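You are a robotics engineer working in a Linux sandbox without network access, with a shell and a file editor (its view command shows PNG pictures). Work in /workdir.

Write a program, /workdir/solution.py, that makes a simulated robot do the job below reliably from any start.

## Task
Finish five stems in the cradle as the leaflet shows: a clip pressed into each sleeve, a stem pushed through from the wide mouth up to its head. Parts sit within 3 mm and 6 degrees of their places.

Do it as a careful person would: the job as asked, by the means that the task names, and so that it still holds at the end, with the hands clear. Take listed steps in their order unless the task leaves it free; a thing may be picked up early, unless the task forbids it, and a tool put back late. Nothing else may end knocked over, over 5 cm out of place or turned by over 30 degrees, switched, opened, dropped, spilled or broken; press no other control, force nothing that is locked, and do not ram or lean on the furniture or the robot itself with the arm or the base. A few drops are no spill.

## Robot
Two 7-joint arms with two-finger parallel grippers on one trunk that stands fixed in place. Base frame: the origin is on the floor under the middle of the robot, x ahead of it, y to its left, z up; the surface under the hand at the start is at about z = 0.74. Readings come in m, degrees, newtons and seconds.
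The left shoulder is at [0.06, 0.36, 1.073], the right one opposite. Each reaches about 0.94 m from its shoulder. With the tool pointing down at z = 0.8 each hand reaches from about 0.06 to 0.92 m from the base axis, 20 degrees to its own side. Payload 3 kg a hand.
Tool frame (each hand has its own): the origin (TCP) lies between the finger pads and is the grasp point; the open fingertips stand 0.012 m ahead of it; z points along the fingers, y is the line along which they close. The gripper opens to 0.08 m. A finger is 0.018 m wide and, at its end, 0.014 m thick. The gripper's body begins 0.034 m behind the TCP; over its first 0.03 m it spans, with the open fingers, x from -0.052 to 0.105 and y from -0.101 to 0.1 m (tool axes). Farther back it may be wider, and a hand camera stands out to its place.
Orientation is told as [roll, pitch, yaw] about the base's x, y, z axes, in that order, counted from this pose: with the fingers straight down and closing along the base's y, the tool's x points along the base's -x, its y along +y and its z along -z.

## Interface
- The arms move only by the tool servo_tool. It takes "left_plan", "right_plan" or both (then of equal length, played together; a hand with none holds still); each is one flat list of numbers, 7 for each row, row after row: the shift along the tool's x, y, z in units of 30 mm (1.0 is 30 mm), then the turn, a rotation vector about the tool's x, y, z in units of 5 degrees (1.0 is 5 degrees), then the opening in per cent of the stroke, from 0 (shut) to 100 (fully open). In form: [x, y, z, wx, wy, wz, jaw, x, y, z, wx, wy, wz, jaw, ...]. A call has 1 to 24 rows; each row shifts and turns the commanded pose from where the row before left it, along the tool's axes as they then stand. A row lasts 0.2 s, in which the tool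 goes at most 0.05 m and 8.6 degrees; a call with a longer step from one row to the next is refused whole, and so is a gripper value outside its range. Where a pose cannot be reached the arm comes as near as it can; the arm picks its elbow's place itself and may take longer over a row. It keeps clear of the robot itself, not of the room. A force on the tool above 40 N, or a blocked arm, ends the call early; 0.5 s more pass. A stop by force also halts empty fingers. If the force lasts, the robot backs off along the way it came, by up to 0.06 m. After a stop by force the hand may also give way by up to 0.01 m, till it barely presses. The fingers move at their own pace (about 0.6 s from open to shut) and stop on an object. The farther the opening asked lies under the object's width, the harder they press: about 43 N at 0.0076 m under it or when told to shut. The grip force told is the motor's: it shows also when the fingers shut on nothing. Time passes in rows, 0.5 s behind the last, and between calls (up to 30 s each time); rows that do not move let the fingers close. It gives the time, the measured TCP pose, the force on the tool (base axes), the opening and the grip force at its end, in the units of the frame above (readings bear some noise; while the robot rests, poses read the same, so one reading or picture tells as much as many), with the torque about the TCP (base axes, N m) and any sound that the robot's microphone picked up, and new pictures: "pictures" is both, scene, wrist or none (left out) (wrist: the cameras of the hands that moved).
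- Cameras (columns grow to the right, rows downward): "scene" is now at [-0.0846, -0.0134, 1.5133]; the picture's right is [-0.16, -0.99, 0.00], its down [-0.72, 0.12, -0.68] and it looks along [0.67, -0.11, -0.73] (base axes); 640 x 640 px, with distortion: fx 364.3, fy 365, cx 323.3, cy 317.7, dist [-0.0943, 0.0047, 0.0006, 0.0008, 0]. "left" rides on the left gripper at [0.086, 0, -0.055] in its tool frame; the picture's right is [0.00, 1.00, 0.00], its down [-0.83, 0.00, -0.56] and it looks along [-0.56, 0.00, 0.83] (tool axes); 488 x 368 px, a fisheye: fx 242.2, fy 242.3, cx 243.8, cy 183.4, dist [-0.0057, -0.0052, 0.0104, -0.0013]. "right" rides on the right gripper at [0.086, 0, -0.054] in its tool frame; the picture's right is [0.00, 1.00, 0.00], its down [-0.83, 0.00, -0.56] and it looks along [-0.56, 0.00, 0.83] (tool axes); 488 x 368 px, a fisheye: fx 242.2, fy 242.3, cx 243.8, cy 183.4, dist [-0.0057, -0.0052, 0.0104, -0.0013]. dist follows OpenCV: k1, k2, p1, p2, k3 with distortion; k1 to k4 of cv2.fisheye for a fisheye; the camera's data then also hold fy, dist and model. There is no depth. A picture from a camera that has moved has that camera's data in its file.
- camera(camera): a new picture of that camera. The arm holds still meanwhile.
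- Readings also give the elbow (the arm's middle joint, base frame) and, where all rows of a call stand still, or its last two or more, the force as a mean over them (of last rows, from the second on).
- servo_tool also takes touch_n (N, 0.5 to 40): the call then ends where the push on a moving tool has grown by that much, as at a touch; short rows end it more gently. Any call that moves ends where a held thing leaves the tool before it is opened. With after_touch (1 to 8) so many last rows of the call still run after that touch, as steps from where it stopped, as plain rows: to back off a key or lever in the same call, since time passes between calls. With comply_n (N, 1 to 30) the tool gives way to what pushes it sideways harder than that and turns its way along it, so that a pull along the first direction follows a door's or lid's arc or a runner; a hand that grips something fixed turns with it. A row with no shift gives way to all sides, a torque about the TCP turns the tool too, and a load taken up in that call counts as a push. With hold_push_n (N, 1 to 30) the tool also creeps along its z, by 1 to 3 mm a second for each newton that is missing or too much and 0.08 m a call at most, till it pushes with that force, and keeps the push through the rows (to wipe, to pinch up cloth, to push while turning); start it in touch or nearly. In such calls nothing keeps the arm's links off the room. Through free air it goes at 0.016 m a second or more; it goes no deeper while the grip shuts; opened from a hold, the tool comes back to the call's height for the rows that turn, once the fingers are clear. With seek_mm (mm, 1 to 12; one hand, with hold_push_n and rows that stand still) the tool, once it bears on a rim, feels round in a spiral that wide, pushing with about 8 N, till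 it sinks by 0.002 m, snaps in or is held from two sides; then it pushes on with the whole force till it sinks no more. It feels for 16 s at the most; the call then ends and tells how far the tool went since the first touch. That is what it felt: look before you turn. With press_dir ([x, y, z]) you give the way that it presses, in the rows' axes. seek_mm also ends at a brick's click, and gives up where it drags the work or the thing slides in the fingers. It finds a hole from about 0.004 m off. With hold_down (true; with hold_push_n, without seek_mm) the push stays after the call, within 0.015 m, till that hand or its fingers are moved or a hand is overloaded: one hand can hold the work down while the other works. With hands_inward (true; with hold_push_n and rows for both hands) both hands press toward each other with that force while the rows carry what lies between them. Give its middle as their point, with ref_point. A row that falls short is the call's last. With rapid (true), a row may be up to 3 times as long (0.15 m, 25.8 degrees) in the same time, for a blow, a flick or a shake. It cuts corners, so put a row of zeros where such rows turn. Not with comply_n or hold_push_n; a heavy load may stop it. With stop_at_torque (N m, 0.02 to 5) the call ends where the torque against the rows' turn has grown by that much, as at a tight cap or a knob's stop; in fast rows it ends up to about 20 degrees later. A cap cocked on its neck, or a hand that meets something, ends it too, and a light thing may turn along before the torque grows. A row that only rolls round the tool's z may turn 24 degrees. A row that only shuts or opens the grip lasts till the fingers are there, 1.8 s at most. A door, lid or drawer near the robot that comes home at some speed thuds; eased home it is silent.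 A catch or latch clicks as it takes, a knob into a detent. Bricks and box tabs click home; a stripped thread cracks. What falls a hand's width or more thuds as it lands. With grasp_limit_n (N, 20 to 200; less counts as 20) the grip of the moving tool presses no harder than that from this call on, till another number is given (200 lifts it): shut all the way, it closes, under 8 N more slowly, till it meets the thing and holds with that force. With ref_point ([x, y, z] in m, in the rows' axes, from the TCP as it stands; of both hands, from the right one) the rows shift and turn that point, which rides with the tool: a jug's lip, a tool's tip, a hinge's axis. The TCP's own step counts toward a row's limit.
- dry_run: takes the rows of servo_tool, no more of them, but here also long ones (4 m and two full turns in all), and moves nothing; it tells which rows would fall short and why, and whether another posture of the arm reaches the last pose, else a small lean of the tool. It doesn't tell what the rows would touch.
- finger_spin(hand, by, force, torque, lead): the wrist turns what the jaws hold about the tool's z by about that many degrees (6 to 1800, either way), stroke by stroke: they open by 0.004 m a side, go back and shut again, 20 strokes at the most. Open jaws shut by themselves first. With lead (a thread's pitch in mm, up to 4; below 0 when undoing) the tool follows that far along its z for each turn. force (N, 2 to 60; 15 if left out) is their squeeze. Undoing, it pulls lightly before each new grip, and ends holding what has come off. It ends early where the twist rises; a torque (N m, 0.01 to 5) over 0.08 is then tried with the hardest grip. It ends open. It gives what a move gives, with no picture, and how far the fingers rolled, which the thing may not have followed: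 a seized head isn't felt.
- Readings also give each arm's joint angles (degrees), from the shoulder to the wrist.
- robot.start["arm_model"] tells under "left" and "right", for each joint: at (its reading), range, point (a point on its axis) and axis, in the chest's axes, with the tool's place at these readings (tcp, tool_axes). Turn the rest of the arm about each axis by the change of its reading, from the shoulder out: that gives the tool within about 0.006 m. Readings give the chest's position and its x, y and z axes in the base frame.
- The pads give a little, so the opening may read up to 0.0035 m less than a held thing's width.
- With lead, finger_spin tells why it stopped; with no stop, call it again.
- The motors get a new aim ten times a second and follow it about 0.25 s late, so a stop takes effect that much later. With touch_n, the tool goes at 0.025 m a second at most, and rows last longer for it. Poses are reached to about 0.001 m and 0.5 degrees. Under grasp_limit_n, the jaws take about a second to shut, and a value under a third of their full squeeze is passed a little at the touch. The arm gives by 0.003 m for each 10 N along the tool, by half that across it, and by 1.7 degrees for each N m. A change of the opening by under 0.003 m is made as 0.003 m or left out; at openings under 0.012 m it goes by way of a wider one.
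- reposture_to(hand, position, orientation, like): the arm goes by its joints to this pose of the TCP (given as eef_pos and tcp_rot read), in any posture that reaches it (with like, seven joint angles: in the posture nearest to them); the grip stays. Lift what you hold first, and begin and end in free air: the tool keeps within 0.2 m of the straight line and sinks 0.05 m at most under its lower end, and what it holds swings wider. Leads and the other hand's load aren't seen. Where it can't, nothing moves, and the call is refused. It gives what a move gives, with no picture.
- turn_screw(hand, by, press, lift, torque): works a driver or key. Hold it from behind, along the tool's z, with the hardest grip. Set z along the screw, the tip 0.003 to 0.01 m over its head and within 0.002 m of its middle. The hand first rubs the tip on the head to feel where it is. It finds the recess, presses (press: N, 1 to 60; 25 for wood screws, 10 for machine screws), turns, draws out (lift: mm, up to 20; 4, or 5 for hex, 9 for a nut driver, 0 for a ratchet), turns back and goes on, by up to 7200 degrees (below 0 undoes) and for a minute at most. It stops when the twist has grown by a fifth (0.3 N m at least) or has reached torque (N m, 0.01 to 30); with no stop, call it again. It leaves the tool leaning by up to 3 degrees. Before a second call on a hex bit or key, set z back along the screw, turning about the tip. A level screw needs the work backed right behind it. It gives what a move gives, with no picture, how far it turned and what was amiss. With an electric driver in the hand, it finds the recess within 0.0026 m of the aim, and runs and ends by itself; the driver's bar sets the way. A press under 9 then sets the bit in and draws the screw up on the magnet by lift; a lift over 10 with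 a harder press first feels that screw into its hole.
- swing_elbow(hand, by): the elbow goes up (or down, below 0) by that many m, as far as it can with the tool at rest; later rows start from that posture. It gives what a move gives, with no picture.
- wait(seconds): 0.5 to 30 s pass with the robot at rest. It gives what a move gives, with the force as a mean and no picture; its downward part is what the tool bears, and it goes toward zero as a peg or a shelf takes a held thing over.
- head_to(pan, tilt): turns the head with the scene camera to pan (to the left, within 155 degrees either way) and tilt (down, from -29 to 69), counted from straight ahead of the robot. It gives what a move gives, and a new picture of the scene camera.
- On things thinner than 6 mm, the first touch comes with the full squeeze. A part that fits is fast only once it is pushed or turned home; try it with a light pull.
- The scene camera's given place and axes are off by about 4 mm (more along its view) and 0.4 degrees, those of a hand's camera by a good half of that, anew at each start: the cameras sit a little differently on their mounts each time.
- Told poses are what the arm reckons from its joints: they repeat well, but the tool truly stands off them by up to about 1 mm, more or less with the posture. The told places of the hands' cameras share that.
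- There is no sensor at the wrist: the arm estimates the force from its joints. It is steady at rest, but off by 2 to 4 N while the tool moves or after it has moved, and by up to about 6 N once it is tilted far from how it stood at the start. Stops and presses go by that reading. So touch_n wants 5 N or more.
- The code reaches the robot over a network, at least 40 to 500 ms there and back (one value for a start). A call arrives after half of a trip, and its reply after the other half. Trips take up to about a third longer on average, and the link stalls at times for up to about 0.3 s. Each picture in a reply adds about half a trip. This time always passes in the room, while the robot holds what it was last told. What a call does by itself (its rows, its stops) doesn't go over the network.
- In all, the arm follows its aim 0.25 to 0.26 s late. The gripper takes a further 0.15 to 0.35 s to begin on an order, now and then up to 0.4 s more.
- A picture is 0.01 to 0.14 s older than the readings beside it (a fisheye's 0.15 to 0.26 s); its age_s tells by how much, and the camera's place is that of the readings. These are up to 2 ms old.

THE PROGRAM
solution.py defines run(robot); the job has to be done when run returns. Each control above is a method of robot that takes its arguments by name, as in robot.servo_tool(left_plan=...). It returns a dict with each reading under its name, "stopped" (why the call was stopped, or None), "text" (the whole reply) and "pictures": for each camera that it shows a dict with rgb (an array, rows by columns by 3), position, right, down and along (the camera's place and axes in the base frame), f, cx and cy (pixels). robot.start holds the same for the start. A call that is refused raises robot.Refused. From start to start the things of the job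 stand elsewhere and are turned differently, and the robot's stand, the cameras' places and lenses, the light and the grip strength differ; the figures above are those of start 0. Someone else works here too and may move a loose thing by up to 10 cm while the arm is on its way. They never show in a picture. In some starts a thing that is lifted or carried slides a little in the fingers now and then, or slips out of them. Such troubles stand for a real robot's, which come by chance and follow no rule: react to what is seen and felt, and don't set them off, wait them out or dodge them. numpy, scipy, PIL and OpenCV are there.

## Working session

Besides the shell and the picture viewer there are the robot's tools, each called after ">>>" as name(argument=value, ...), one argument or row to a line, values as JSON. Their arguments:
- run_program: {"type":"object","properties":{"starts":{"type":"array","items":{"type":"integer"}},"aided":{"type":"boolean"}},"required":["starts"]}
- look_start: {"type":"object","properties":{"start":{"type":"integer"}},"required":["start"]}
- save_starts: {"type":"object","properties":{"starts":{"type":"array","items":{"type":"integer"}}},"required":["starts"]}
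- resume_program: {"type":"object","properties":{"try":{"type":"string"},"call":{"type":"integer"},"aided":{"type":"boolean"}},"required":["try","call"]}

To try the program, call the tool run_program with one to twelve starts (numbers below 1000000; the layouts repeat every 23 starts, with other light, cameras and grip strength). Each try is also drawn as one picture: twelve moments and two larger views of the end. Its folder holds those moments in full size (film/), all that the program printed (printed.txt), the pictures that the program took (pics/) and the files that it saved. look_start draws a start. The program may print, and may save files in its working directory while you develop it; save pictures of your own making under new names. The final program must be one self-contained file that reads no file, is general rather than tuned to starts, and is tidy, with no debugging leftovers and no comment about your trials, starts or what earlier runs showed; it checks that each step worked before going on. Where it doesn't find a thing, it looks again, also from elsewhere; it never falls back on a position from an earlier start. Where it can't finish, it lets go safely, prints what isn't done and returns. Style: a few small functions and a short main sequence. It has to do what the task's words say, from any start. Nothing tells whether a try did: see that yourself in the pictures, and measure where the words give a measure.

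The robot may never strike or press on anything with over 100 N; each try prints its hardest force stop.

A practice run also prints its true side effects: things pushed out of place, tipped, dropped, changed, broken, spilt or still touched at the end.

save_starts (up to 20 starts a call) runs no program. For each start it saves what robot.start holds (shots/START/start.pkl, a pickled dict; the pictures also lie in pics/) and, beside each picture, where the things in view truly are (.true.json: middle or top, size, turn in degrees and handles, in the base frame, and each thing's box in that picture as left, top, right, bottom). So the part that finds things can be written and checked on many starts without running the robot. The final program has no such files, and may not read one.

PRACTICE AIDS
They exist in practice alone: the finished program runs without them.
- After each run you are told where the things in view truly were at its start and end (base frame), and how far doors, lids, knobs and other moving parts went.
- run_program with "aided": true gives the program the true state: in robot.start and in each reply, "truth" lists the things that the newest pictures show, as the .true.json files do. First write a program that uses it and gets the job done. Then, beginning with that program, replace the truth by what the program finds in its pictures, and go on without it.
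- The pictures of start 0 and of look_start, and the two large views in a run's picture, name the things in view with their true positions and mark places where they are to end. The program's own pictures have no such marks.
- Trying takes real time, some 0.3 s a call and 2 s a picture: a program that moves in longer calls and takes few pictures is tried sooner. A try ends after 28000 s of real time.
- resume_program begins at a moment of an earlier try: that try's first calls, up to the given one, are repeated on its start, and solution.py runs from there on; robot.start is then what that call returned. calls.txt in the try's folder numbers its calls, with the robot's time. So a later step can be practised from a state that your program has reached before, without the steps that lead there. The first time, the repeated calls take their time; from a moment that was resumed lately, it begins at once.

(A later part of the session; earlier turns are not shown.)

```bash
cd /workdir; ls; wc -l src/*; cat src/a_geometry.py src/b_vision.py
```

```text
build.sh
calib_dev.py
calib_dev2.py
calib_dev3.py
crop.py
dev.py
e1.py
e2.py
e3.py
exp_head.py
geo.py
lib0.py
lib1.py
mkcp.py
mont.py
pics
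runs
shots
solution.py
src
start0
sub.py
t1.py
t10.py
t11.py
t12.py
t13.py
t14.py
t15.py
t16.py
t17.py
t18.py
t19.py
t2.py
t20.py
t21.py
t22.py
t23.py
t24.py
t25.py
t26.py
t27.py
t28.py
t29.py
t3.py
t30.py
t31.py
t32.py
t33.py
t34.py
t35.py
t36.py
t37.py
t38.py
t4.py
t40.py
t41.py
t42.py
t43.py
t44.py
t45.py
t46.py
t47.py
t48.py
t49.py
t5.py
t50.py
t51.py
t52.py
t53.py
t54.py
t55.py
t56.py
t6.py
t60.py
t61.py
t62.py
t63.py
t64.py
t65.py
t66.py
t67.py
t68.py
t69.py
t7.py
t70.py
t71.py
t72.py
t73.py
t74.py
t8.py
t9.py
t_cal.py
tmp
tv.py
up.py
   124 src/a_geometry.py
   135 src/b_vision.py
   127 src/base.py
   127 src/base_old.py
   362 src/c_find.py
   120 src/d_arms.py
   245 src/e_plan.py
   111 src/f_job.py
   181 src/g_steps.py
   352 src/h_stems.py
    40 src/i_main.py
    45 src/survey_exp.py
    17 src/x1.py
    14 src/x2.py
    11 src/x3.py
    19 src/x4.py
    35 src/x5.py
   139 src/z_dev.py
  2204 total
import contextlib
import itertools
from dataclasses import dataclass, replace

import cv2
import numpy as np
from scipy.ndimage import distance_transform_edt, maximum_filter, minimum_filter
from scipy.spatial.transform import Rotation

UP = np.array([0.0, 0.0, 1.0])
FINGERS_DOWN = np.diag([-1.0, 1.0, -1.0])
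TABLE, FRONT = 740.0, 565.0


# ---------------------------------------------------------------- geometry

def turn(axes, angles):
    return Rotation.from_euler(axes, angles, degrees=True).as_matrix()


def attitude(angles):
    """Tool axes for (yaw, lean, roll). A positive lean raises the camera's side of the hand."""
    return turn('ZXY', np.asarray(angles, float)[..., [0, 2, 1]]) @ FINGERS_DOWN


def angles_of(axes, rough_yaw):
    yaw, roll, lean = Rotation.from_matrix(axes @ FINGERS_DOWN).as_euler('ZXY', degrees=True)
    return np.array([rough_yaw + wrap(yaw - rough_yaw), lean, roll])


def unit(vector):
    return vector / np.linalg.norm(vector, axis=-1, keepdims=True)


def wrap(angle):
    return (angle + 180) % 360 - 180


def bearing(vector):
    return np.degrees(np.arctan2(vector[..., 1], vector[..., 0]))


def heading(yaw):
    return np.stack([np.cos(np.radians(yaw)), np.sin(np.radians(yaw)), np.zeros_like(yaw)], axis=-1)


def apart(a, b):
    """The distance between places as seen from above."""
    return np.linalg.norm(np.subtract(a, b)[..., :2], axis=-1)


def grid(*ranges):
    """Every combination of the values, one in each row."""
    return np.array(list(itertools.product(*ranges)), float)


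def rod(start, end, radius):
    """The corners of a cylinder along x."""
    ring = [heading(a)[:2] * radius for a in range(0, 360, 20)]
    return np.array([[x, y, z] for x in (start, end) for y, z in ring])


@dataclass(eq=False)
class Thing:
    """A part or fixture: where its origin is, and where its x axis points."""
    kind: str
    p: np.ndarray
    yaw: float
    score: float = 0.0

    def at(self, points):
        return self.p + np.asarray(points, float) @ turn('z', self.yaw).T

    def local(self, points):
        return (points - self.p) @ turn('z', self.yaw)


# ---------------------------------------------------------------- the parts and the cradle

SHAPES = {
    'sleeve': [rod(-34, -8, 8), rod(-8, 34, 7.4), grid((-5.5, 9.5), (-5.5, 5.5), (0, 8.5))]
              + [grid((x - 0.9, x + 0.9), (-11.5, 11.5), (-1.5, 0.5)) for x in (-8.4, 10.6, 15.2)],
    'clip': [grid((-5.8, 5.8), (-3.8, 3.8), (-2.5, 2.5))],
    'clip face down': [grid((-5.8, 5.8), (-3.8, 3.8), (-2.5, 2.5))],
    'clip on its side': [grid((-5.8, 5.8), (-2.5, 2.5), (-3.8, 3.8))],
    'clip on its end': [grid((-3.8, 3.8), (-2.5, 2.5), (-5.8, 5.8))],
    'stem': [grid((0, 15), (-5.75, 5.75), (-4, 4)), rod(15, 26, 4), rod(26, 203, 3.25)],
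    'shaft': [rod(-60, 60, 3.25)],
    'tip': [rod(0, 9, 2.7), rod(9, 15, 1.6), rod(15, 22, 2.5)],
    'bar': [grid((-90, 90), (-18, 18), (0, 5)), grid((-90, 90), (-5, 5), (0, 12))],
}
SHAPES['sleeve on its left'] = SHAPES['sleeve on its right'] = SHAPES['sleeve']
STRIP = (38.0, 112.5)
CRADLE_BLOCKS = [((-116, 116), (-41, 149), 8), ((-113, 113), (-38, 38), 23), ((-113, 113), (112.5, 132), 27)]
SEAT_BLOCKS = [((-38, 38), (-7.5, 7.5), -5.5), ((-33, -22), (-13.5, 13.5), 2.5), ((22, 33), (-13.5, 13.5), 2.5)]
REST_HEIGHT, BLOCK, SEAT_HEIGHT, POSTS = TABLE + np.array([15, 23, 35.5, 38])
MAP_X, MAP_Y = np.arange(400, 1060), np.arange(-660, 700)


def on_block(part):
    return part.p[2] > TABLE + 30


def pocket_of(sleeve):
    return Thing('clip', sleeve.at([1.9, 0, 10]), sleeve.yaw)


def stem_in(sleeve, short=0, higher=0):
    """A stem on a sleeve's axis, short of home by so much."""
    return Thing('stem', sleeve.at([-49.5 - short, 0, higher]), sleeve.yaw)


@dataclass(eq=False)
class Station:
    """A seat of the cradle, and what has been put together in it."""
    seat: Thing
    sleeve: Thing = None
    clip: bool = False
    stem: bool = False

    def parts(self):
        if not self.sleeve:
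            return []
        return [self.sleeve] + [pocket_of(self.sleeve)] * self.clip + [stem_in(self.sleeve)] * self.stem


# ---------------------------------------------------------------- pictures

PAD_BIAS = np.array([3.05, -0.03, -2.01])


def finger_solids(gap):
    """Pads and links of both fingers, in the tool's axes."""
    sections = [(12, 0, 14), (-6, 0, 15), (-20, 12, 28), (-34, 12, 28)]
    rings = [grid((-9, 9), (gap / 2 + inner, gap / 2 + outer), [z]) for z, inner, outer in sections]
    return [np.vstack(pair) * [1, side, 1] for pair in zip(rings, rings[1:]) for side in (1, -1)]


def sample(image, pixels):
    flat = np.asarray(pixels, np.float32).reshape(-1, pixels.shape[-2], 2)
    values = cv2.remap(image, flat, None, cv2.INTER_LINEAR, borderMode=cv2.BORDER_REPLICATE)
    return values.reshape(pixels.shape[:-1] + image.shape[2:])


def blur(image, sigma):
    return cv2.GaussianBlur(image, (0, 0), sigma)


def camera_pose(picture):
    return np.array(picture['position']) * 1000, np.array([picture[key] for key in ('right', 'down', 'along')])


class View:
    """A hand camera's picture, with the pose of the hand that took it."""

    def __init__(self, picture, hand, tcp):
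        self.picture, self.hand, self.tcp, self.gap = picture, hand, tcp, hand.gap
        self.axes = camera_pose(picture)[1]
        self.tool_axes = self.axes.T @ hand.camera_axes
        self.place = tcp + self.tool_axes @ hand.camera_place
        self.focal = np.array([picture['f'], picture['fy']])
        self.centre = np.array([picture['cx'], picture['cy']])
        self.lens = np.r_[picture['dist'][::-1], 1.0]
        self.colour = np.log(blur(picture['rgb'].astype(np.float32), 0.5) + 10)
        self.light = self.colour.max(axis=2)
        self.warmth = self.colour[..., 0] - self.colour[..., 2]
        self.unblack = self.light + 0.6 * np.abs(self.warmth - 0.1)
        self.unlike_stem = -self.colour[..., 1] - np.minimum(self.colour[..., 1] - self.colour[..., 0], 0)
        self.free = self.free_of_hand()

    def project(self, points):
        d = (points - self.place) @ self.axes.T
        radius = np.hypot(d[..., 0], d[..., 1]) + 1e-9
        angle = np.arctan2(radius, d[..., 2])
        scale = angle * np.polyval(self.lens, angle ** 2) / radius
        return d[..., :2] * scale[..., None] * self.focal + self.centre

    def from_tool(self, points):
        return self.tcp + points @ self.tool_axes.T

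    def free_of_hand(self):
        mask = np.zeros(self.light.shape, np.uint8)
        cv2.circle(mask, self.centre.astype(int).tolist(), int(self.focal[0]), 1, -1)
        mask[[0, -1]] = 0
        body = [grid((-21, 21), (y, y + 20), (-34, -60)) for y in range(-100, 100, 20)]
        for solid in finger_solids(self.gap) + body:
            hull = cv2.convexHull(self.project(self.from_tool(solid)).round().astype(np.int32))
            cv2.fillConvexPoly(mask, hull, 0)
        return cv2.erode(mask, np.ones((3, 3)))

    def shows(self, points):
        return sample(self.free, self.project(points)) > 0

    def outline(self, solids, spacing):
        """Visible points on the outline of convex solids, and the outward normals in the picture."""
        pixels = [self.project(solid).astype(np.float32) for solid in solids]
        hulls = [cv2.convexHull(corners, returnPoints=False).ravel() for corners in pixels]
        points, normals = [], []
        for solid, corners, hull in zip(solids, pixels, hulls):
            for a, b in zip(hull, np.roll(hull, -1)):
                count = max(round(np.linalg.norm(solid[b] - solid[a]) / spacing), 1)
                along = corners[b] - corners[a]
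                if np.linalg.norm(along) > 0.8:
                    points += list(solid[a] + np.outer((np.arange(count) + 0.5) / count, solid[b] - solid[a]))
                    normals += [np.array([along[1], -along[0]]) / np.linalg.norm(along)] * count
        points, normals = np.array(points), np.array(normals)
        beside = self.project(points) + normals
        keep = self.shows(points)
        for corners, hull in zip(pixels, hulls):
            keep &= [cv2.pointPolygonTest(corners[hull], pixel, False) < 0 for pixel in beside.tolist()]
        return points[keep], normals[keep]

    def align(self, image, points, normals, motions, reach):
        """How far along each motion the edges fit the image's outward rises best, and how well."""
        if len(points) < 6:
            return np.zeros(len(motions)), 0.0
        motions = np.array([np.broadcast_to(motion, points.shape) for motion in motions])
        per_pixel = 1 / np.linalg.norm(self.project(points + motions) - self.project(points), axis=2).mean(axis=1)
        counts = np.ceil(np.divide(reach, 1.5 * per_pixel))
        stages = [(grid(*[np.arange(-n, n + 1) for n in counts]) * 1.5, 1.2, 1.8)]
        stages += [(grid(*[range(-2, 3) if n else [0] for n in counts]) * step, 0.6, 1.1) for step in (0.6, 0.25, 0.1)]
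        best = np.zeros(len(motions))
        for steps, sigma, width in stages:
            trials, smooth = best + steps * per_pixel, blur(image, sigma)
            pixels = self.project(points + np.tensordot(trials, motions, 1))
            rise = sample(smooth, pixels + normals * width) - sample(smooth, pixels - normals * width)
            scores = np.tanh(rise / 0.6).mean(axis=1)
            best = trials[scores.argmax()]
        return best, scores.max()

    def slide(self, image, thing, points, normals, reach):
        """The thing, shifted and turned on its level to where its edges fit best."""
        motions = [heading(thing.yaw), heading(thing.yaw + 90), np.cross(UP, points - thing.p) * np.pi / 180]
        (x, y, spin), score = self.align(image, points, normals, motions, reach)
        return replace(thing, p=thing.at([x, y, 0]), yaw=wrap(thing.yaw + spin), score=score)

    def fit(self, thing, reach, image=None):
        """Fits the outline of a thing that is lower in the image than its ground: by default, blacker."""
        solids = [thing.at(solid) for solid in SHAPES[thing.kind]]
        return self.slide(self.unblack if image is None else image, thing, *self.outline(solids, 1.0), reach)


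def camera_offset(view):
    """How far the camera sits from its given place, from the edges of the open pads."""
    points, outward = [], []
    for side in (1, -1):
        edges = [((8, 8.1, -5), (7.9, 8.1, 9.9), (0, 1, 0)), ((-8, 6.9, -5), (8, 6.7, -5), (0, 1, 0)),
                 ((-8, 1, -5), (-8, 6.9, -5), (0, 0, -1)), ((7.9, 2, 9.9), (7.9, 8.1, 9.9), (0, 0, 1))]
        for start, end, away in edges:
            line = (np.linspace(start, end, 16)[2:-2] + [0, view.gap / 2, 0]) * [1, side, 1]
            pixels = view.project(view.from_tool(line))
            normal = np.gradient(pixels, axis=0)[:, ::-1] * [1, -1]
            beyond = view.project(view.from_tool(line + np.multiply(away, [1, side, 1]) * 0.1)) - pixels
            normal *= np.sign((normal * beyond).sum(axis=1, keepdims=True))
            points.append(line + PAD_BIAS)
            outward.append(normal / np.linalg.norm(normal, axis=1, keepdims=True))
    shift, score = view.align(view.light, view.from_tool(np.vstack(points)), np.vstack(outward),
                              view.tool_axes.T, [7, 6, 7])
    return -shift, score
```

```bash
cd /workdir; cat src/c_find.py
```

```text
# ---------------------------------------------------------------- finding things

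def level(xs, ys, z):
    return np.stack(np.broadcast_arrays(xs[:, None], ys[None, :], z), axis=-1).astype(float)


def from_above(view, image, places):
    """The image's values at these places, and which of them the camera sees steeply enough."""
    pixels = view.project(places)
    steep = apart(places, view.place) < 1.3 * (view.place[2] - places[..., 2])
    return sample(image, pixels), (sample(view.free, pixels) > 0) & steep


def around(view, z):
    return level(*[np.arange(middle - 240, middle + 240, 2.0) for middle in view.place[:2]], z)


def shifted(image, by):
    return cv2.warpAffine(image, np.float32([[1, 0, -by[1]], [0, 1, -by[0]]]), image.shape[::-1],
                          borderMode=cv2.BORDER_REPLICATE)


def peaks(strength, valid, spacing, least):
    found = np.argwhere((strength == maximum_filter(strength, spacing)) & (strength > least) & valid)
    return sorted(map(tuple, found), key=lambda cell: -strength[cell])


def dark_lines(image, length, flank, step):
    """For each cell: how much darker than both its flanks a line through it is, and its direction."""
    yaws, answers = np.arange(0, 180, step), []
    for yaw in yaws:
        kernel = np.zeros((length + 1, length + 1), np.uint8)
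        ends = [(8 * length * (1 + side * heading(yaw)[1::-1])).astype(int).tolist() for side in (1, -1)]
        cv2.line(kernel, *ends, 255, 1, cv2.LINE_AA, 4)
        line = cv2.filter2D(image, -1, kernel / kernel.sum())
        answers.append(np.minimum(*[shifted(line, heading(yaw + side) * flank) for side in (90, -90)]) - line)
    return np.max(answers, axis=0), yaws[np.argmax(answers, axis=0)]


def dark_spots(image, radius):
    """For each cell: how much darker it is than most of a ring round it."""
    ring = np.sort([shifted(image, heading(yaw) * radius) for yaw in np.arange(0, 360, 22.5)], axis=0)
    return ring[2] - image


def share_of_views(views, warmth):
    """The cells of the table's map that most views show to be cooler in colour than this."""
    cool, seen = 0, 0
    for view in views:
        image, valid = from_above(view, view.warmth, level(MAP_X, MAP_Y, TABLE + 4))
        cool, seen = cool + (valid & (image < warmth)), seen + valid
    return cv2.morphologyEx(np.uint8(cool > 0.4 * seen), cv2.MORPH_CLOSE, np.ones((7, 7)))


def spot_cradle(views):
    """The cradle's rough place, from the broad blue strip between its seats and its rest bar."""
    blue = cv2.morphologyEx(share_of_views(views, -0.2), cv2.MORPH_OPEN, np.ones((25, 25)))
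    for contour in cv2.findContours(blue, cv2.RETR_EXTERNAL, cv2.CHAIN_APPROX_NONE)[0]:
        (column, row), sides, angle = cv2.minAreaRect(contour)
        if 200 < max(sides) < 260 and 48 < min(sides) < 120:
            strip = Thing('cradle', np.array([MAP_X[0] + row, MAP_Y[0] + column, TABLE]), (45 - angle) % 90 - 45)
            return replace(strip, p=strip.at([0, -np.mean(STRIP), 0]))
    return None


def fit_cradle(view, cradle):
    """Fits the edges of the blue strip; the camera has to be above the strip."""
    for reach in ([10, 12, 3], [2, 2, 1]):
        strip = cradle.at(grid((-116, 116), STRIP, [8]))
        cradle = view.slide(view.warmth, cradle, *view.outline([strip], 3.0), reach)
    return cradle


def block_shift(view, cradle):
    """How far along the seats this picture shows their block to be from where the cradle is thought to stand."""
    points, normals = view.outline([cradle.at(grid((-113, 113), (-37.6, 38.9), [27]))], 1.0)
    x, y, _ = cradle.local(points).T
    near, across = (abs(x - cradle.local(view.place)[0]) < 80) & (abs(x) < 112), heading(cradle.yaw + 90)
    image = np.abs(view.warmth - 0.1) - 0.7 * view.colour.min(axis=2)
    (shift, _), score = view.align(image, points[near], normals[near], [across, np.outer(np.sign(y[near]), across)], [4, 1])
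    return across * shift * (score > 0.15)


def fit_stem(view, stem, reach, sleeve=None):
    """Fits a stem's outline, save what a sleeve hides; the head's edges are taken closer together, so that they count."""
    points, normals = view.outline([stem.at(solid) for solid in SHAPES['stem']], 0.7)
    keep = (stem.local(points)[:, 0] < 27) | (np.arange(len(points)) % 6 == 0)
    if sleeve:
        keep &= np.abs(sleeve.local(points)[:, 0] - 2) > 38
    return view.slide(view.unlike_stem, stem, points[keep], normals[keep], reach)


def paler(view, stem):
    """Whether what was fitted is of a stem's pale yellow, which the wooden rails of the rest are not."""
    red, green, _ = np.median(sample(view.colour, view.project(stem.at(level(np.arange(30, 150, 4), np.array([-12, 0, 12]), 0)))), axis=0).T
    return (green - red)[1] - (green - red)[::2].min() > 0.14


def fit_tip(view, shaft):
    """The white tip that is hinged to the end of a shaft."""
    hinge, tips = Thing('tip', shaft.at([63, 0, 0]), shaft.yaw), []
    for bend in range(-84, 85, 12):
        solids = [replace(hinge, yaw=hinge.yaw + bend).at(solid) for solid in SHAPES['tip']]
        tip = view.slide(view.warmth - view.colour[..., 2], hinge, *view.outline(solids, 1.0), [12, 0, 8])
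        tips.append(replace(tip, yaw=tip.yaw + bend))
    return max(tips, key=score_of)


def find_stems(view, least=0.57):
    """The stems that lie on the table or on their rest; a stem's origin is the back of its head."""
    places = around(view, REST_HEIGHT)
    dim, valid = from_above(view, blur(view.unlike_stem, 1.0), places)
    yellow = np.abs(from_above(view, blur(view.warmth, 1.0), places)[0] - 0.42) < 0.28
    strength, yaws = dark_lines(np.where(valid, dim, np.median(dim)), 70, 4, 2.5)
    stems = []
    for cell in peaks(strength, valid & yellow, 9, 0.35):
        if not any(covers(stem, places[cell]) for stem in stems):
            line = view.fit(Thing('shaft', places[cell], yaws[cell]), [0, 3, 3], view.unlike_stem)
            ways = [Thing('stem', line.at([-105 * side, 0, 0]), line.yaw + 90 - 90 * side) for side in (1, -1)]
            stem = fit_stem(view, max((fit_stem(view, way, [70, 0, 0]) for way in ways), key=score_of), [3, 2, 1])
            if stem.score > least and view.shows(stem.at(grid((-5, 20, 60), [0], [0]))).all() and paler(view, stem):
                stems.append(stem)
    return stems


def roll_of(view, stem):
    """By how many eighths of a turn a stem is rolled to its left, from where the dark slot in its head shows."""
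    facing = round((90 - bearing(stem.local(view.place)[1:])) / 45)
    contrasts = {facing + 2: 0.15}
    for eighths in (facing - 1, facing, facing + 1):
        face = level(np.arange(1, 10), np.array([-3.75, -1, 0, 1, 3.75]), 3.5) @ turn('x', -45 * eighths).T
        dark = sample(view.unlike_stem, view.project(stem.at(face))).mean(axis=0)
        contrasts[eighths] = dark[1:-1].mean() - max(dark[0], dark[-1])
    return max(contrasts, key=contrasts.get) % 4


def rolled_over(view, sleeve):
    """The side (1 is its left) at which a picture from above shows a sleeve's pocket sticking out; 0 if it is on top."""
    barrel = np.median(sample(view.unblack, view.project(sleeve.at(grid((-16, -14, -12, 19, 21), range(-5, 6), [5])))))
    light = sample(view.unblack, view.project(sleeve.at(level(np.arange(-1, 6), np.array([-12, -8.3, 8.3, 12]), 5)))).mean(axis=0)
    return (light[[1, 2]] - barrel < 0.3 * (light[[0, 3]] - barrel)) @ [-1, 1]


def read_sleeve(view, sleeve):
    """A sleeve as a picture from straight above shows it: upright, its pocket is a dark hole; else it bulges at one side."""
    def light(xs, ys, image=view.light, z=7):
        return sample(image, view.project(sleeve.at(level(np.array(xs), np.array(ys), z)))).mean(axis=0)

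    across, edge = np.arange(-3.5, 3.6), np.arange(5, 13.1, 0.5)
    hole = light([-7, -6, -5, 12, 13, 14], across) - light(range(-2, 7), across)
    if min(hole[:4].mean(), hole[4:].mean()) > 0.03:
        return sleeve
    own, bulges = np.median(light(range(-20, 26), across, view.unblack)), []
    for side in (1, -1):
        rows = [light(xs, side * edge, view.unblack, 5) for xs in (range(-2, 7), np.r_[-17:-11, 18:24])]
        pocket, barrel = [np.clip((row[-3:].mean() - row) / max(row[-3:].mean() - own, 0.2), -0.2, 1.3).sum() for row in rows]
        bulges.append(pocket - barrel)
    return replace(sleeve, kind='sleeve on its ' + ('left', 'right')[np.argmax(bulges)])


def find_bar(view):
    """The white bar that may lie before the cradle, in a list."""
    places = around(view, TABLE + 4)
    image, valid = from_above(view, view.warmth, places)
    strength, yaws = dark_lines(blur(image, 3.0), 80, 13, 6)
    bars = [view.fit(Thing('bar', places[cell] * [1, 1, 0] + TABLE * UP, yaws[cell]), [24, 6, 4], view.warmth)
            for cell in peaks(strength, valid & (np.abs(image - 0.1) < 0.3), 31, 0.25)]
    return sorted([bar for bar in bars if bar.score > 0.3], key=score_of)[-1:]


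def cover(view, image, clip):
    """The area of a clip's top, weighed by what the image shows there."""
    x, y, z = SHAPES[clip.kind][0].max(axis=0)
    return sample(image, view.project(clip.at(level(np.linspace(-x, x, 25)[1::2], np.linspace(-y, y, 17)[1::2], z)))).mean() * x * y


def fit_clip(view, seen):
    """The shape and pose that best cover the grey patch at which a clip is seen in a close picture."""
    middle, ring = view.project(seen.at(grid(range(-2, 3), range(-2, 3), [2]))), view.project(seen.p + 8.5 * heading(np.arange(0, 360, 10)))
    warmth = np.median(sample(view.warmth, middle))
    tint = np.abs(view.warmth - warmth)
    edges = tint + np.maximum(view.light, np.percentile(sample(view.light, middle), 60) - 0.1)
    fits = [max((view.fit(Thing(kind, seen.p + rise * UP, yaw), [2.5, 2.5, 15], edges) for yaw in range(0, 180, 30)), key=score_of)
            for kind, rise in (('clip face down', 0), ('clip on its side', 1.3), ('clip on its end', 3.3))]
    unlike = blur(tint + view.light / 6, 0.7)
    own, ground = np.percentile(sample(unlike, middle), 60), np.percentile(sample(unlike, ring), 40)
    grey = np.float32(np.clip((own + ground - 2 * unlike) / max(ground - own, 0.07), -1, 1))
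    clip = view.fit(max(fits, key=lambda fit: cover(view, grey, fit)), [0.7, 0.7, 4], edges)
    return clip if abs(warmth - 0.1) < 0.27 else replace(clip, score=0)


def read_clip(view, seen):
    """A clip as a close picture shows it. Its roller shines beyond a dark gap; face up, it has a recess behind that."""
    def light(xs, ys):
        return sample(view.light, view.project(clip.at(level(np.array(xs), np.array(ys), 2)))).mean(axis=1)

    clip, inner, across = fit_clip(view, seen), np.arange(0.5, 2.1, 0.5), np.arange(-1.5, 1.6, 0.5)
    if clip.kind != 'clip face down':
        return clip
    ahead, behind = [light(way * (inner + 2.25), across).mean() - light(way * inner, across).min() for way in (1, -1)]
    clip.yaw = wrap(clip.yaw + 180 * (behind > ahead))
    rim = (light([-5, -4.5, -4], across).mean() + light(range(-3, 1), [-3, 3]).mean()) / 2
    return replace(clip, kind='clip') if rim - light(range(-3, 0), across).mean() > 0.11 else clip


def covers(part, p):
    corners = np.vstack(SHAPES[part.kind])[:, :2]
    return ((corners.min(axis=0) - 5 < part.local(p)[:2]) & (part.local(p)[:2] < corners.max(axis=0) + 5)).all()


def score_of(thing):
    return thing.score


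def cell_of(points):
    return (np.clip(points[..., 0] - MAP_X[0] + 0.5, 0, len(MAP_X) - 1).astype(int),
            np.clip(points[..., 1] - MAP_Y[0] + 0.5, 0, len(MAP_Y) - 1).astype(int))


def paint(heights, corners):
    """Raises a height map to the top of a convex solid."""
    hull = cv2.convexHull(np.int32(cell_of(corners)[::-1]).T.copy())
    mask = cv2.fillConvexPoly(np.zeros(heights.shape, np.uint8), hull, 1)
    heights[mask > 0] = np.maximum(heights[mask > 0], corners[:, 2].max())


class Bench:
    """What is known of the table: the cradle and its stations, the leaflet behind it and the loose things."""

    def __init__(self):
        self.cradle, self.stations, self.things, self.setbacks = None, [], [], []
        self.fixed = np.full((len(MAP_X), len(MAP_Y)), TABLE, np.float32)
        self.leaflet = self.fixed + np.float32(60 + 1.75 * np.maximum(MAP_X - 900, 0))[:, None]
        self.in_the_way = self.fixed.copy()

    def furnish(self, cradle, bars, views):
        """Maps the cradle, the bar, the rest under the stems, and the leaflet."""
        self.cradle, stems = cradle, self.loose('stem')
        self.stations = [Station(Thing('sleeve', cradle.at([x, 0, SEAT_HEIGHT - TABLE]), cradle.yaw + 90)) for x in (90, 45, 0, -45, -90)]
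        for thing, blocks in [(cradle, CRADLE_BLOCKS)] + [(station.seat, SEAT_BLOCKS) for station in self.stations]:
            for xs, ys, top in blocks:
                paint(self.fixed, thing.at(grid(xs, ys, [top])))
        for bar, solid in itertools.product(bars, SHAPES['bar']):
            paint(self.fixed, bar.at(solid))
        if stems:
            middle = Thing('rest', np.median([stem.p for stem in stems], axis=0), np.median([stem.yaw for stem in stems]))
            paint(self.fixed, middle.at(grid((55, 175), (-95, 95), [-3])))
        tall = np.where(self.fixed > TABLE + 12, self.fixed, 0)
        for station, solid in itertools.product(self.stations, SHAPES['sleeve'] + [grid((-10, 18), (-12, 12), [1])]):
            paint(tall, station.seat.at(solid))
        self.in_the_way = maximum_filter(tall, 5)
        pale = share_of_views(views, 0.36) * (maximum_filter(self.fixed, 15) == TABLE)
        pale[MAP_X < cradle.p[0] + 90] = 0
        behind = np.maximum.accumulate(cv2.morphologyEx(pale, cv2.MORPH_OPEN, np.ones((31, 61))), axis=0)
        behind[MAP_X > cradle.p[0] + 200] = 1
        self.leaflet = np.float32(TABLE + 1.75 * np.cumsum(maximum_filter(behind, (9, 21)), axis=0))

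    def seated(self):
        return [part for station in self.stations for part in station.parts()]

    def seat_in(self, view, station):
        """A station's seat, where this picture shows it."""
        return replace(station.seat, p=station.seat.p + block_shift(view, self.cradle))

    def sleeve_in(self, view, station, play):
        """The sleeve that the picture shows lying the right way round between the lips of a seat, if any."""
        seat = self.seat_in(view, station)
        sleeve, reversed_ = [view.fit(replace(seat, yaw=seat.yaw + flip), [6, 5, 6]) for flip in (0, 180)]
        off = np.abs(np.r_[seat.local(sleeve.p)[:2], wrap(sleeve.yaw - seat.yaw)])
        return sleeve if sleeve.score > max(0.4, reversed_.score) and (off < [play, 3, 4]).all() else None

    def floor(self, points):
        return self.fixed[cell_of(points)]

    def open_to(self, view, points):
        """Which points are on the table, and not hidden by the cradle or what is seated in it."""
        rays = [points + (view.place - points) * rise / (view.place[2] - points[..., 2:]) for rise in range(0, 40, 5)]
        x, y = np.moveaxis(self.cradle.local(points)[..., :2], -1, 0)
        return (np.all([self.in_the_way[cell_of(ray)] < ray[..., 2] for ray in rays], axis=0)
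                & (self.leaflet[cell_of(points)] == TABLE) & (x > -247) & (y > -420) & (y < 480))

    def resting(self, view, kind, p, yaw):
        """The part that is seen in the direction of p, lying on whatever is there."""
        z = self.floor(p) - SHAPES[kind][0][:, 2].min() if p[2] < SEAT_HEIGHT else p[2]
        return Thing(kind, view.place + (p - view.place) * (view.place[2] - z) / (view.place[2] - p[2]), yaw)

    def darkness(self, view, z):
        """The picture laid out on a level: places, their light and tint, and which of them count."""
        places = around(view, z)
        image, valid = from_above(view, blur(view.unblack, 1.0), places)
        tint = 1.5 * np.maximum(np.abs(from_above(view, blur(view.warmth, 1.0), places)[0] - 0.1) - 0.2, 0)
        valid = minimum_filter(valid, 5) & ((np.abs(self.cradle.local(places)[..., :2]) < [109, 35]).all(axis=-1) | (z < BLOCK))
        return places, image, tint, valid & (z == SEAT_HEIGHT or self.open_to(view, places))

    def sleeves(self, view):
        """The loose sleeves that a picture from above shows, on the cradle's block or below."""
        seated, found = self.seated(), []
        for z in (SEAT_HEIGHT, TABLE + 5):
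            places, image, tint, valid = self.darkness(view, z)
            strength, yaws = dark_lines(blur(image, 1.5), 30, 9, 10)
            for cell in peaks(strength - tint, valid, 15, 0.7):
                if not any(covers(other, places[cell]) for other in seated):
                    rough = view.fit(self.resting(view, 'sleeve', places[cell], yaws[cell]), [14, 5, 10])
                    sleeve = max((view.fit(replace(rough, yaw=rough.yaw + flip), [3, 2, 4]) for flip in (0, 180)), key=score_of)
                    if sleeve.score > 0.45 and not any(covers(other, sleeve.p) for other in found):
                        found.append(sleeve)
        return found

    def dark_parts(self, view):
        """The loose sleeves and clips that a picture from above shows."""
        found = self.sleeves(view)
        for z in (TABLE + 5, BLOCK + 2.5):
            places, image, tint, valid = self.darkness(view, z)
            if z > BLOCK and valid.any():
                image[~valid] = np.median(image[valid])
            strength = dark_spots(blur(image, 0.7), 5.5) - tint
            for cell in peaks(strength, valid, 7, 0.55):
                clip = replace(self.resting(view, 'clip', places[cell], 0), score=strength[cell] / 2.5)
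                if not any(covers(other, clip.p) for other in found):
                    found.append(clip)
        return found

    def stems(self, view, least=0.57):
        """The loose stems that a picture from above shows."""
        return [stem for stem in find_stems(view, least)
                if (np.abs(self.cradle.local(stem.at([100, 0, 0]))[:2] - [0, 75]) > [130, 95]).any()]

    def loose(self, kind):
        return [thing for thing in self.things if thing.kind.startswith(kind)]

    def doubt(self, part):
        """How often something has been tried in vain where the part lies."""
        return sum(apart(place, part.p) < 15 for place in self.setbacks)

    def promise(self, part):
        return part.score + on_block(part) - 0.4 * self.doubt(part)

    def note(self, sightings):
        """Each sighting takes the place of what was thought to lie there."""
        for new in sorted(sightings, key=score_of):
            middle = new.at(np.vstack(SHAPES[new.kind]).mean(axis=0))
            self.things = [old for old in self.things if old.kind[:4] != new.kind[:4] or not covers(old, middle)] + [new]
        self.things = [thing for thing in self.things if thing.kind != 'clip'
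                       or not any(covers(sleeve, thing.p) for sleeve in self.loose('sleeve'))]

    def heights(self, without=None):
        """The height of everything that a hand could run into."""
        heights = np.maximum(self.fixed, self.leaflet)
        for thing in self.things + self.seated():
            for solid in SHAPES[thing.kind] * (thing is not without):
                paint(heights, thing.at(solid))
        return heights

    def free_spots(self, part):
        """Places on the table with room to set this part down and take it again."""
        spots = grid(np.arange(570, 780, 20), self.cradle.p[1] + np.arange(-120, 390, 20), [TABLE])
        room = distance_transform_edt(self.heights(part) == TABLE)[cell_of(spots)]
        spots, room = spots[room > 22 + SHAPES[part.kind][0].max()], room[room > 22 + SHAPES[part.kind][0].max()]
        effort = apart(spots, [600, 100, 0]) - 4 * np.minimum(room, 60)
        return spots[np.argsort(effort)] - SHAPES[part.kind][0][:, 2].min() * UP
```

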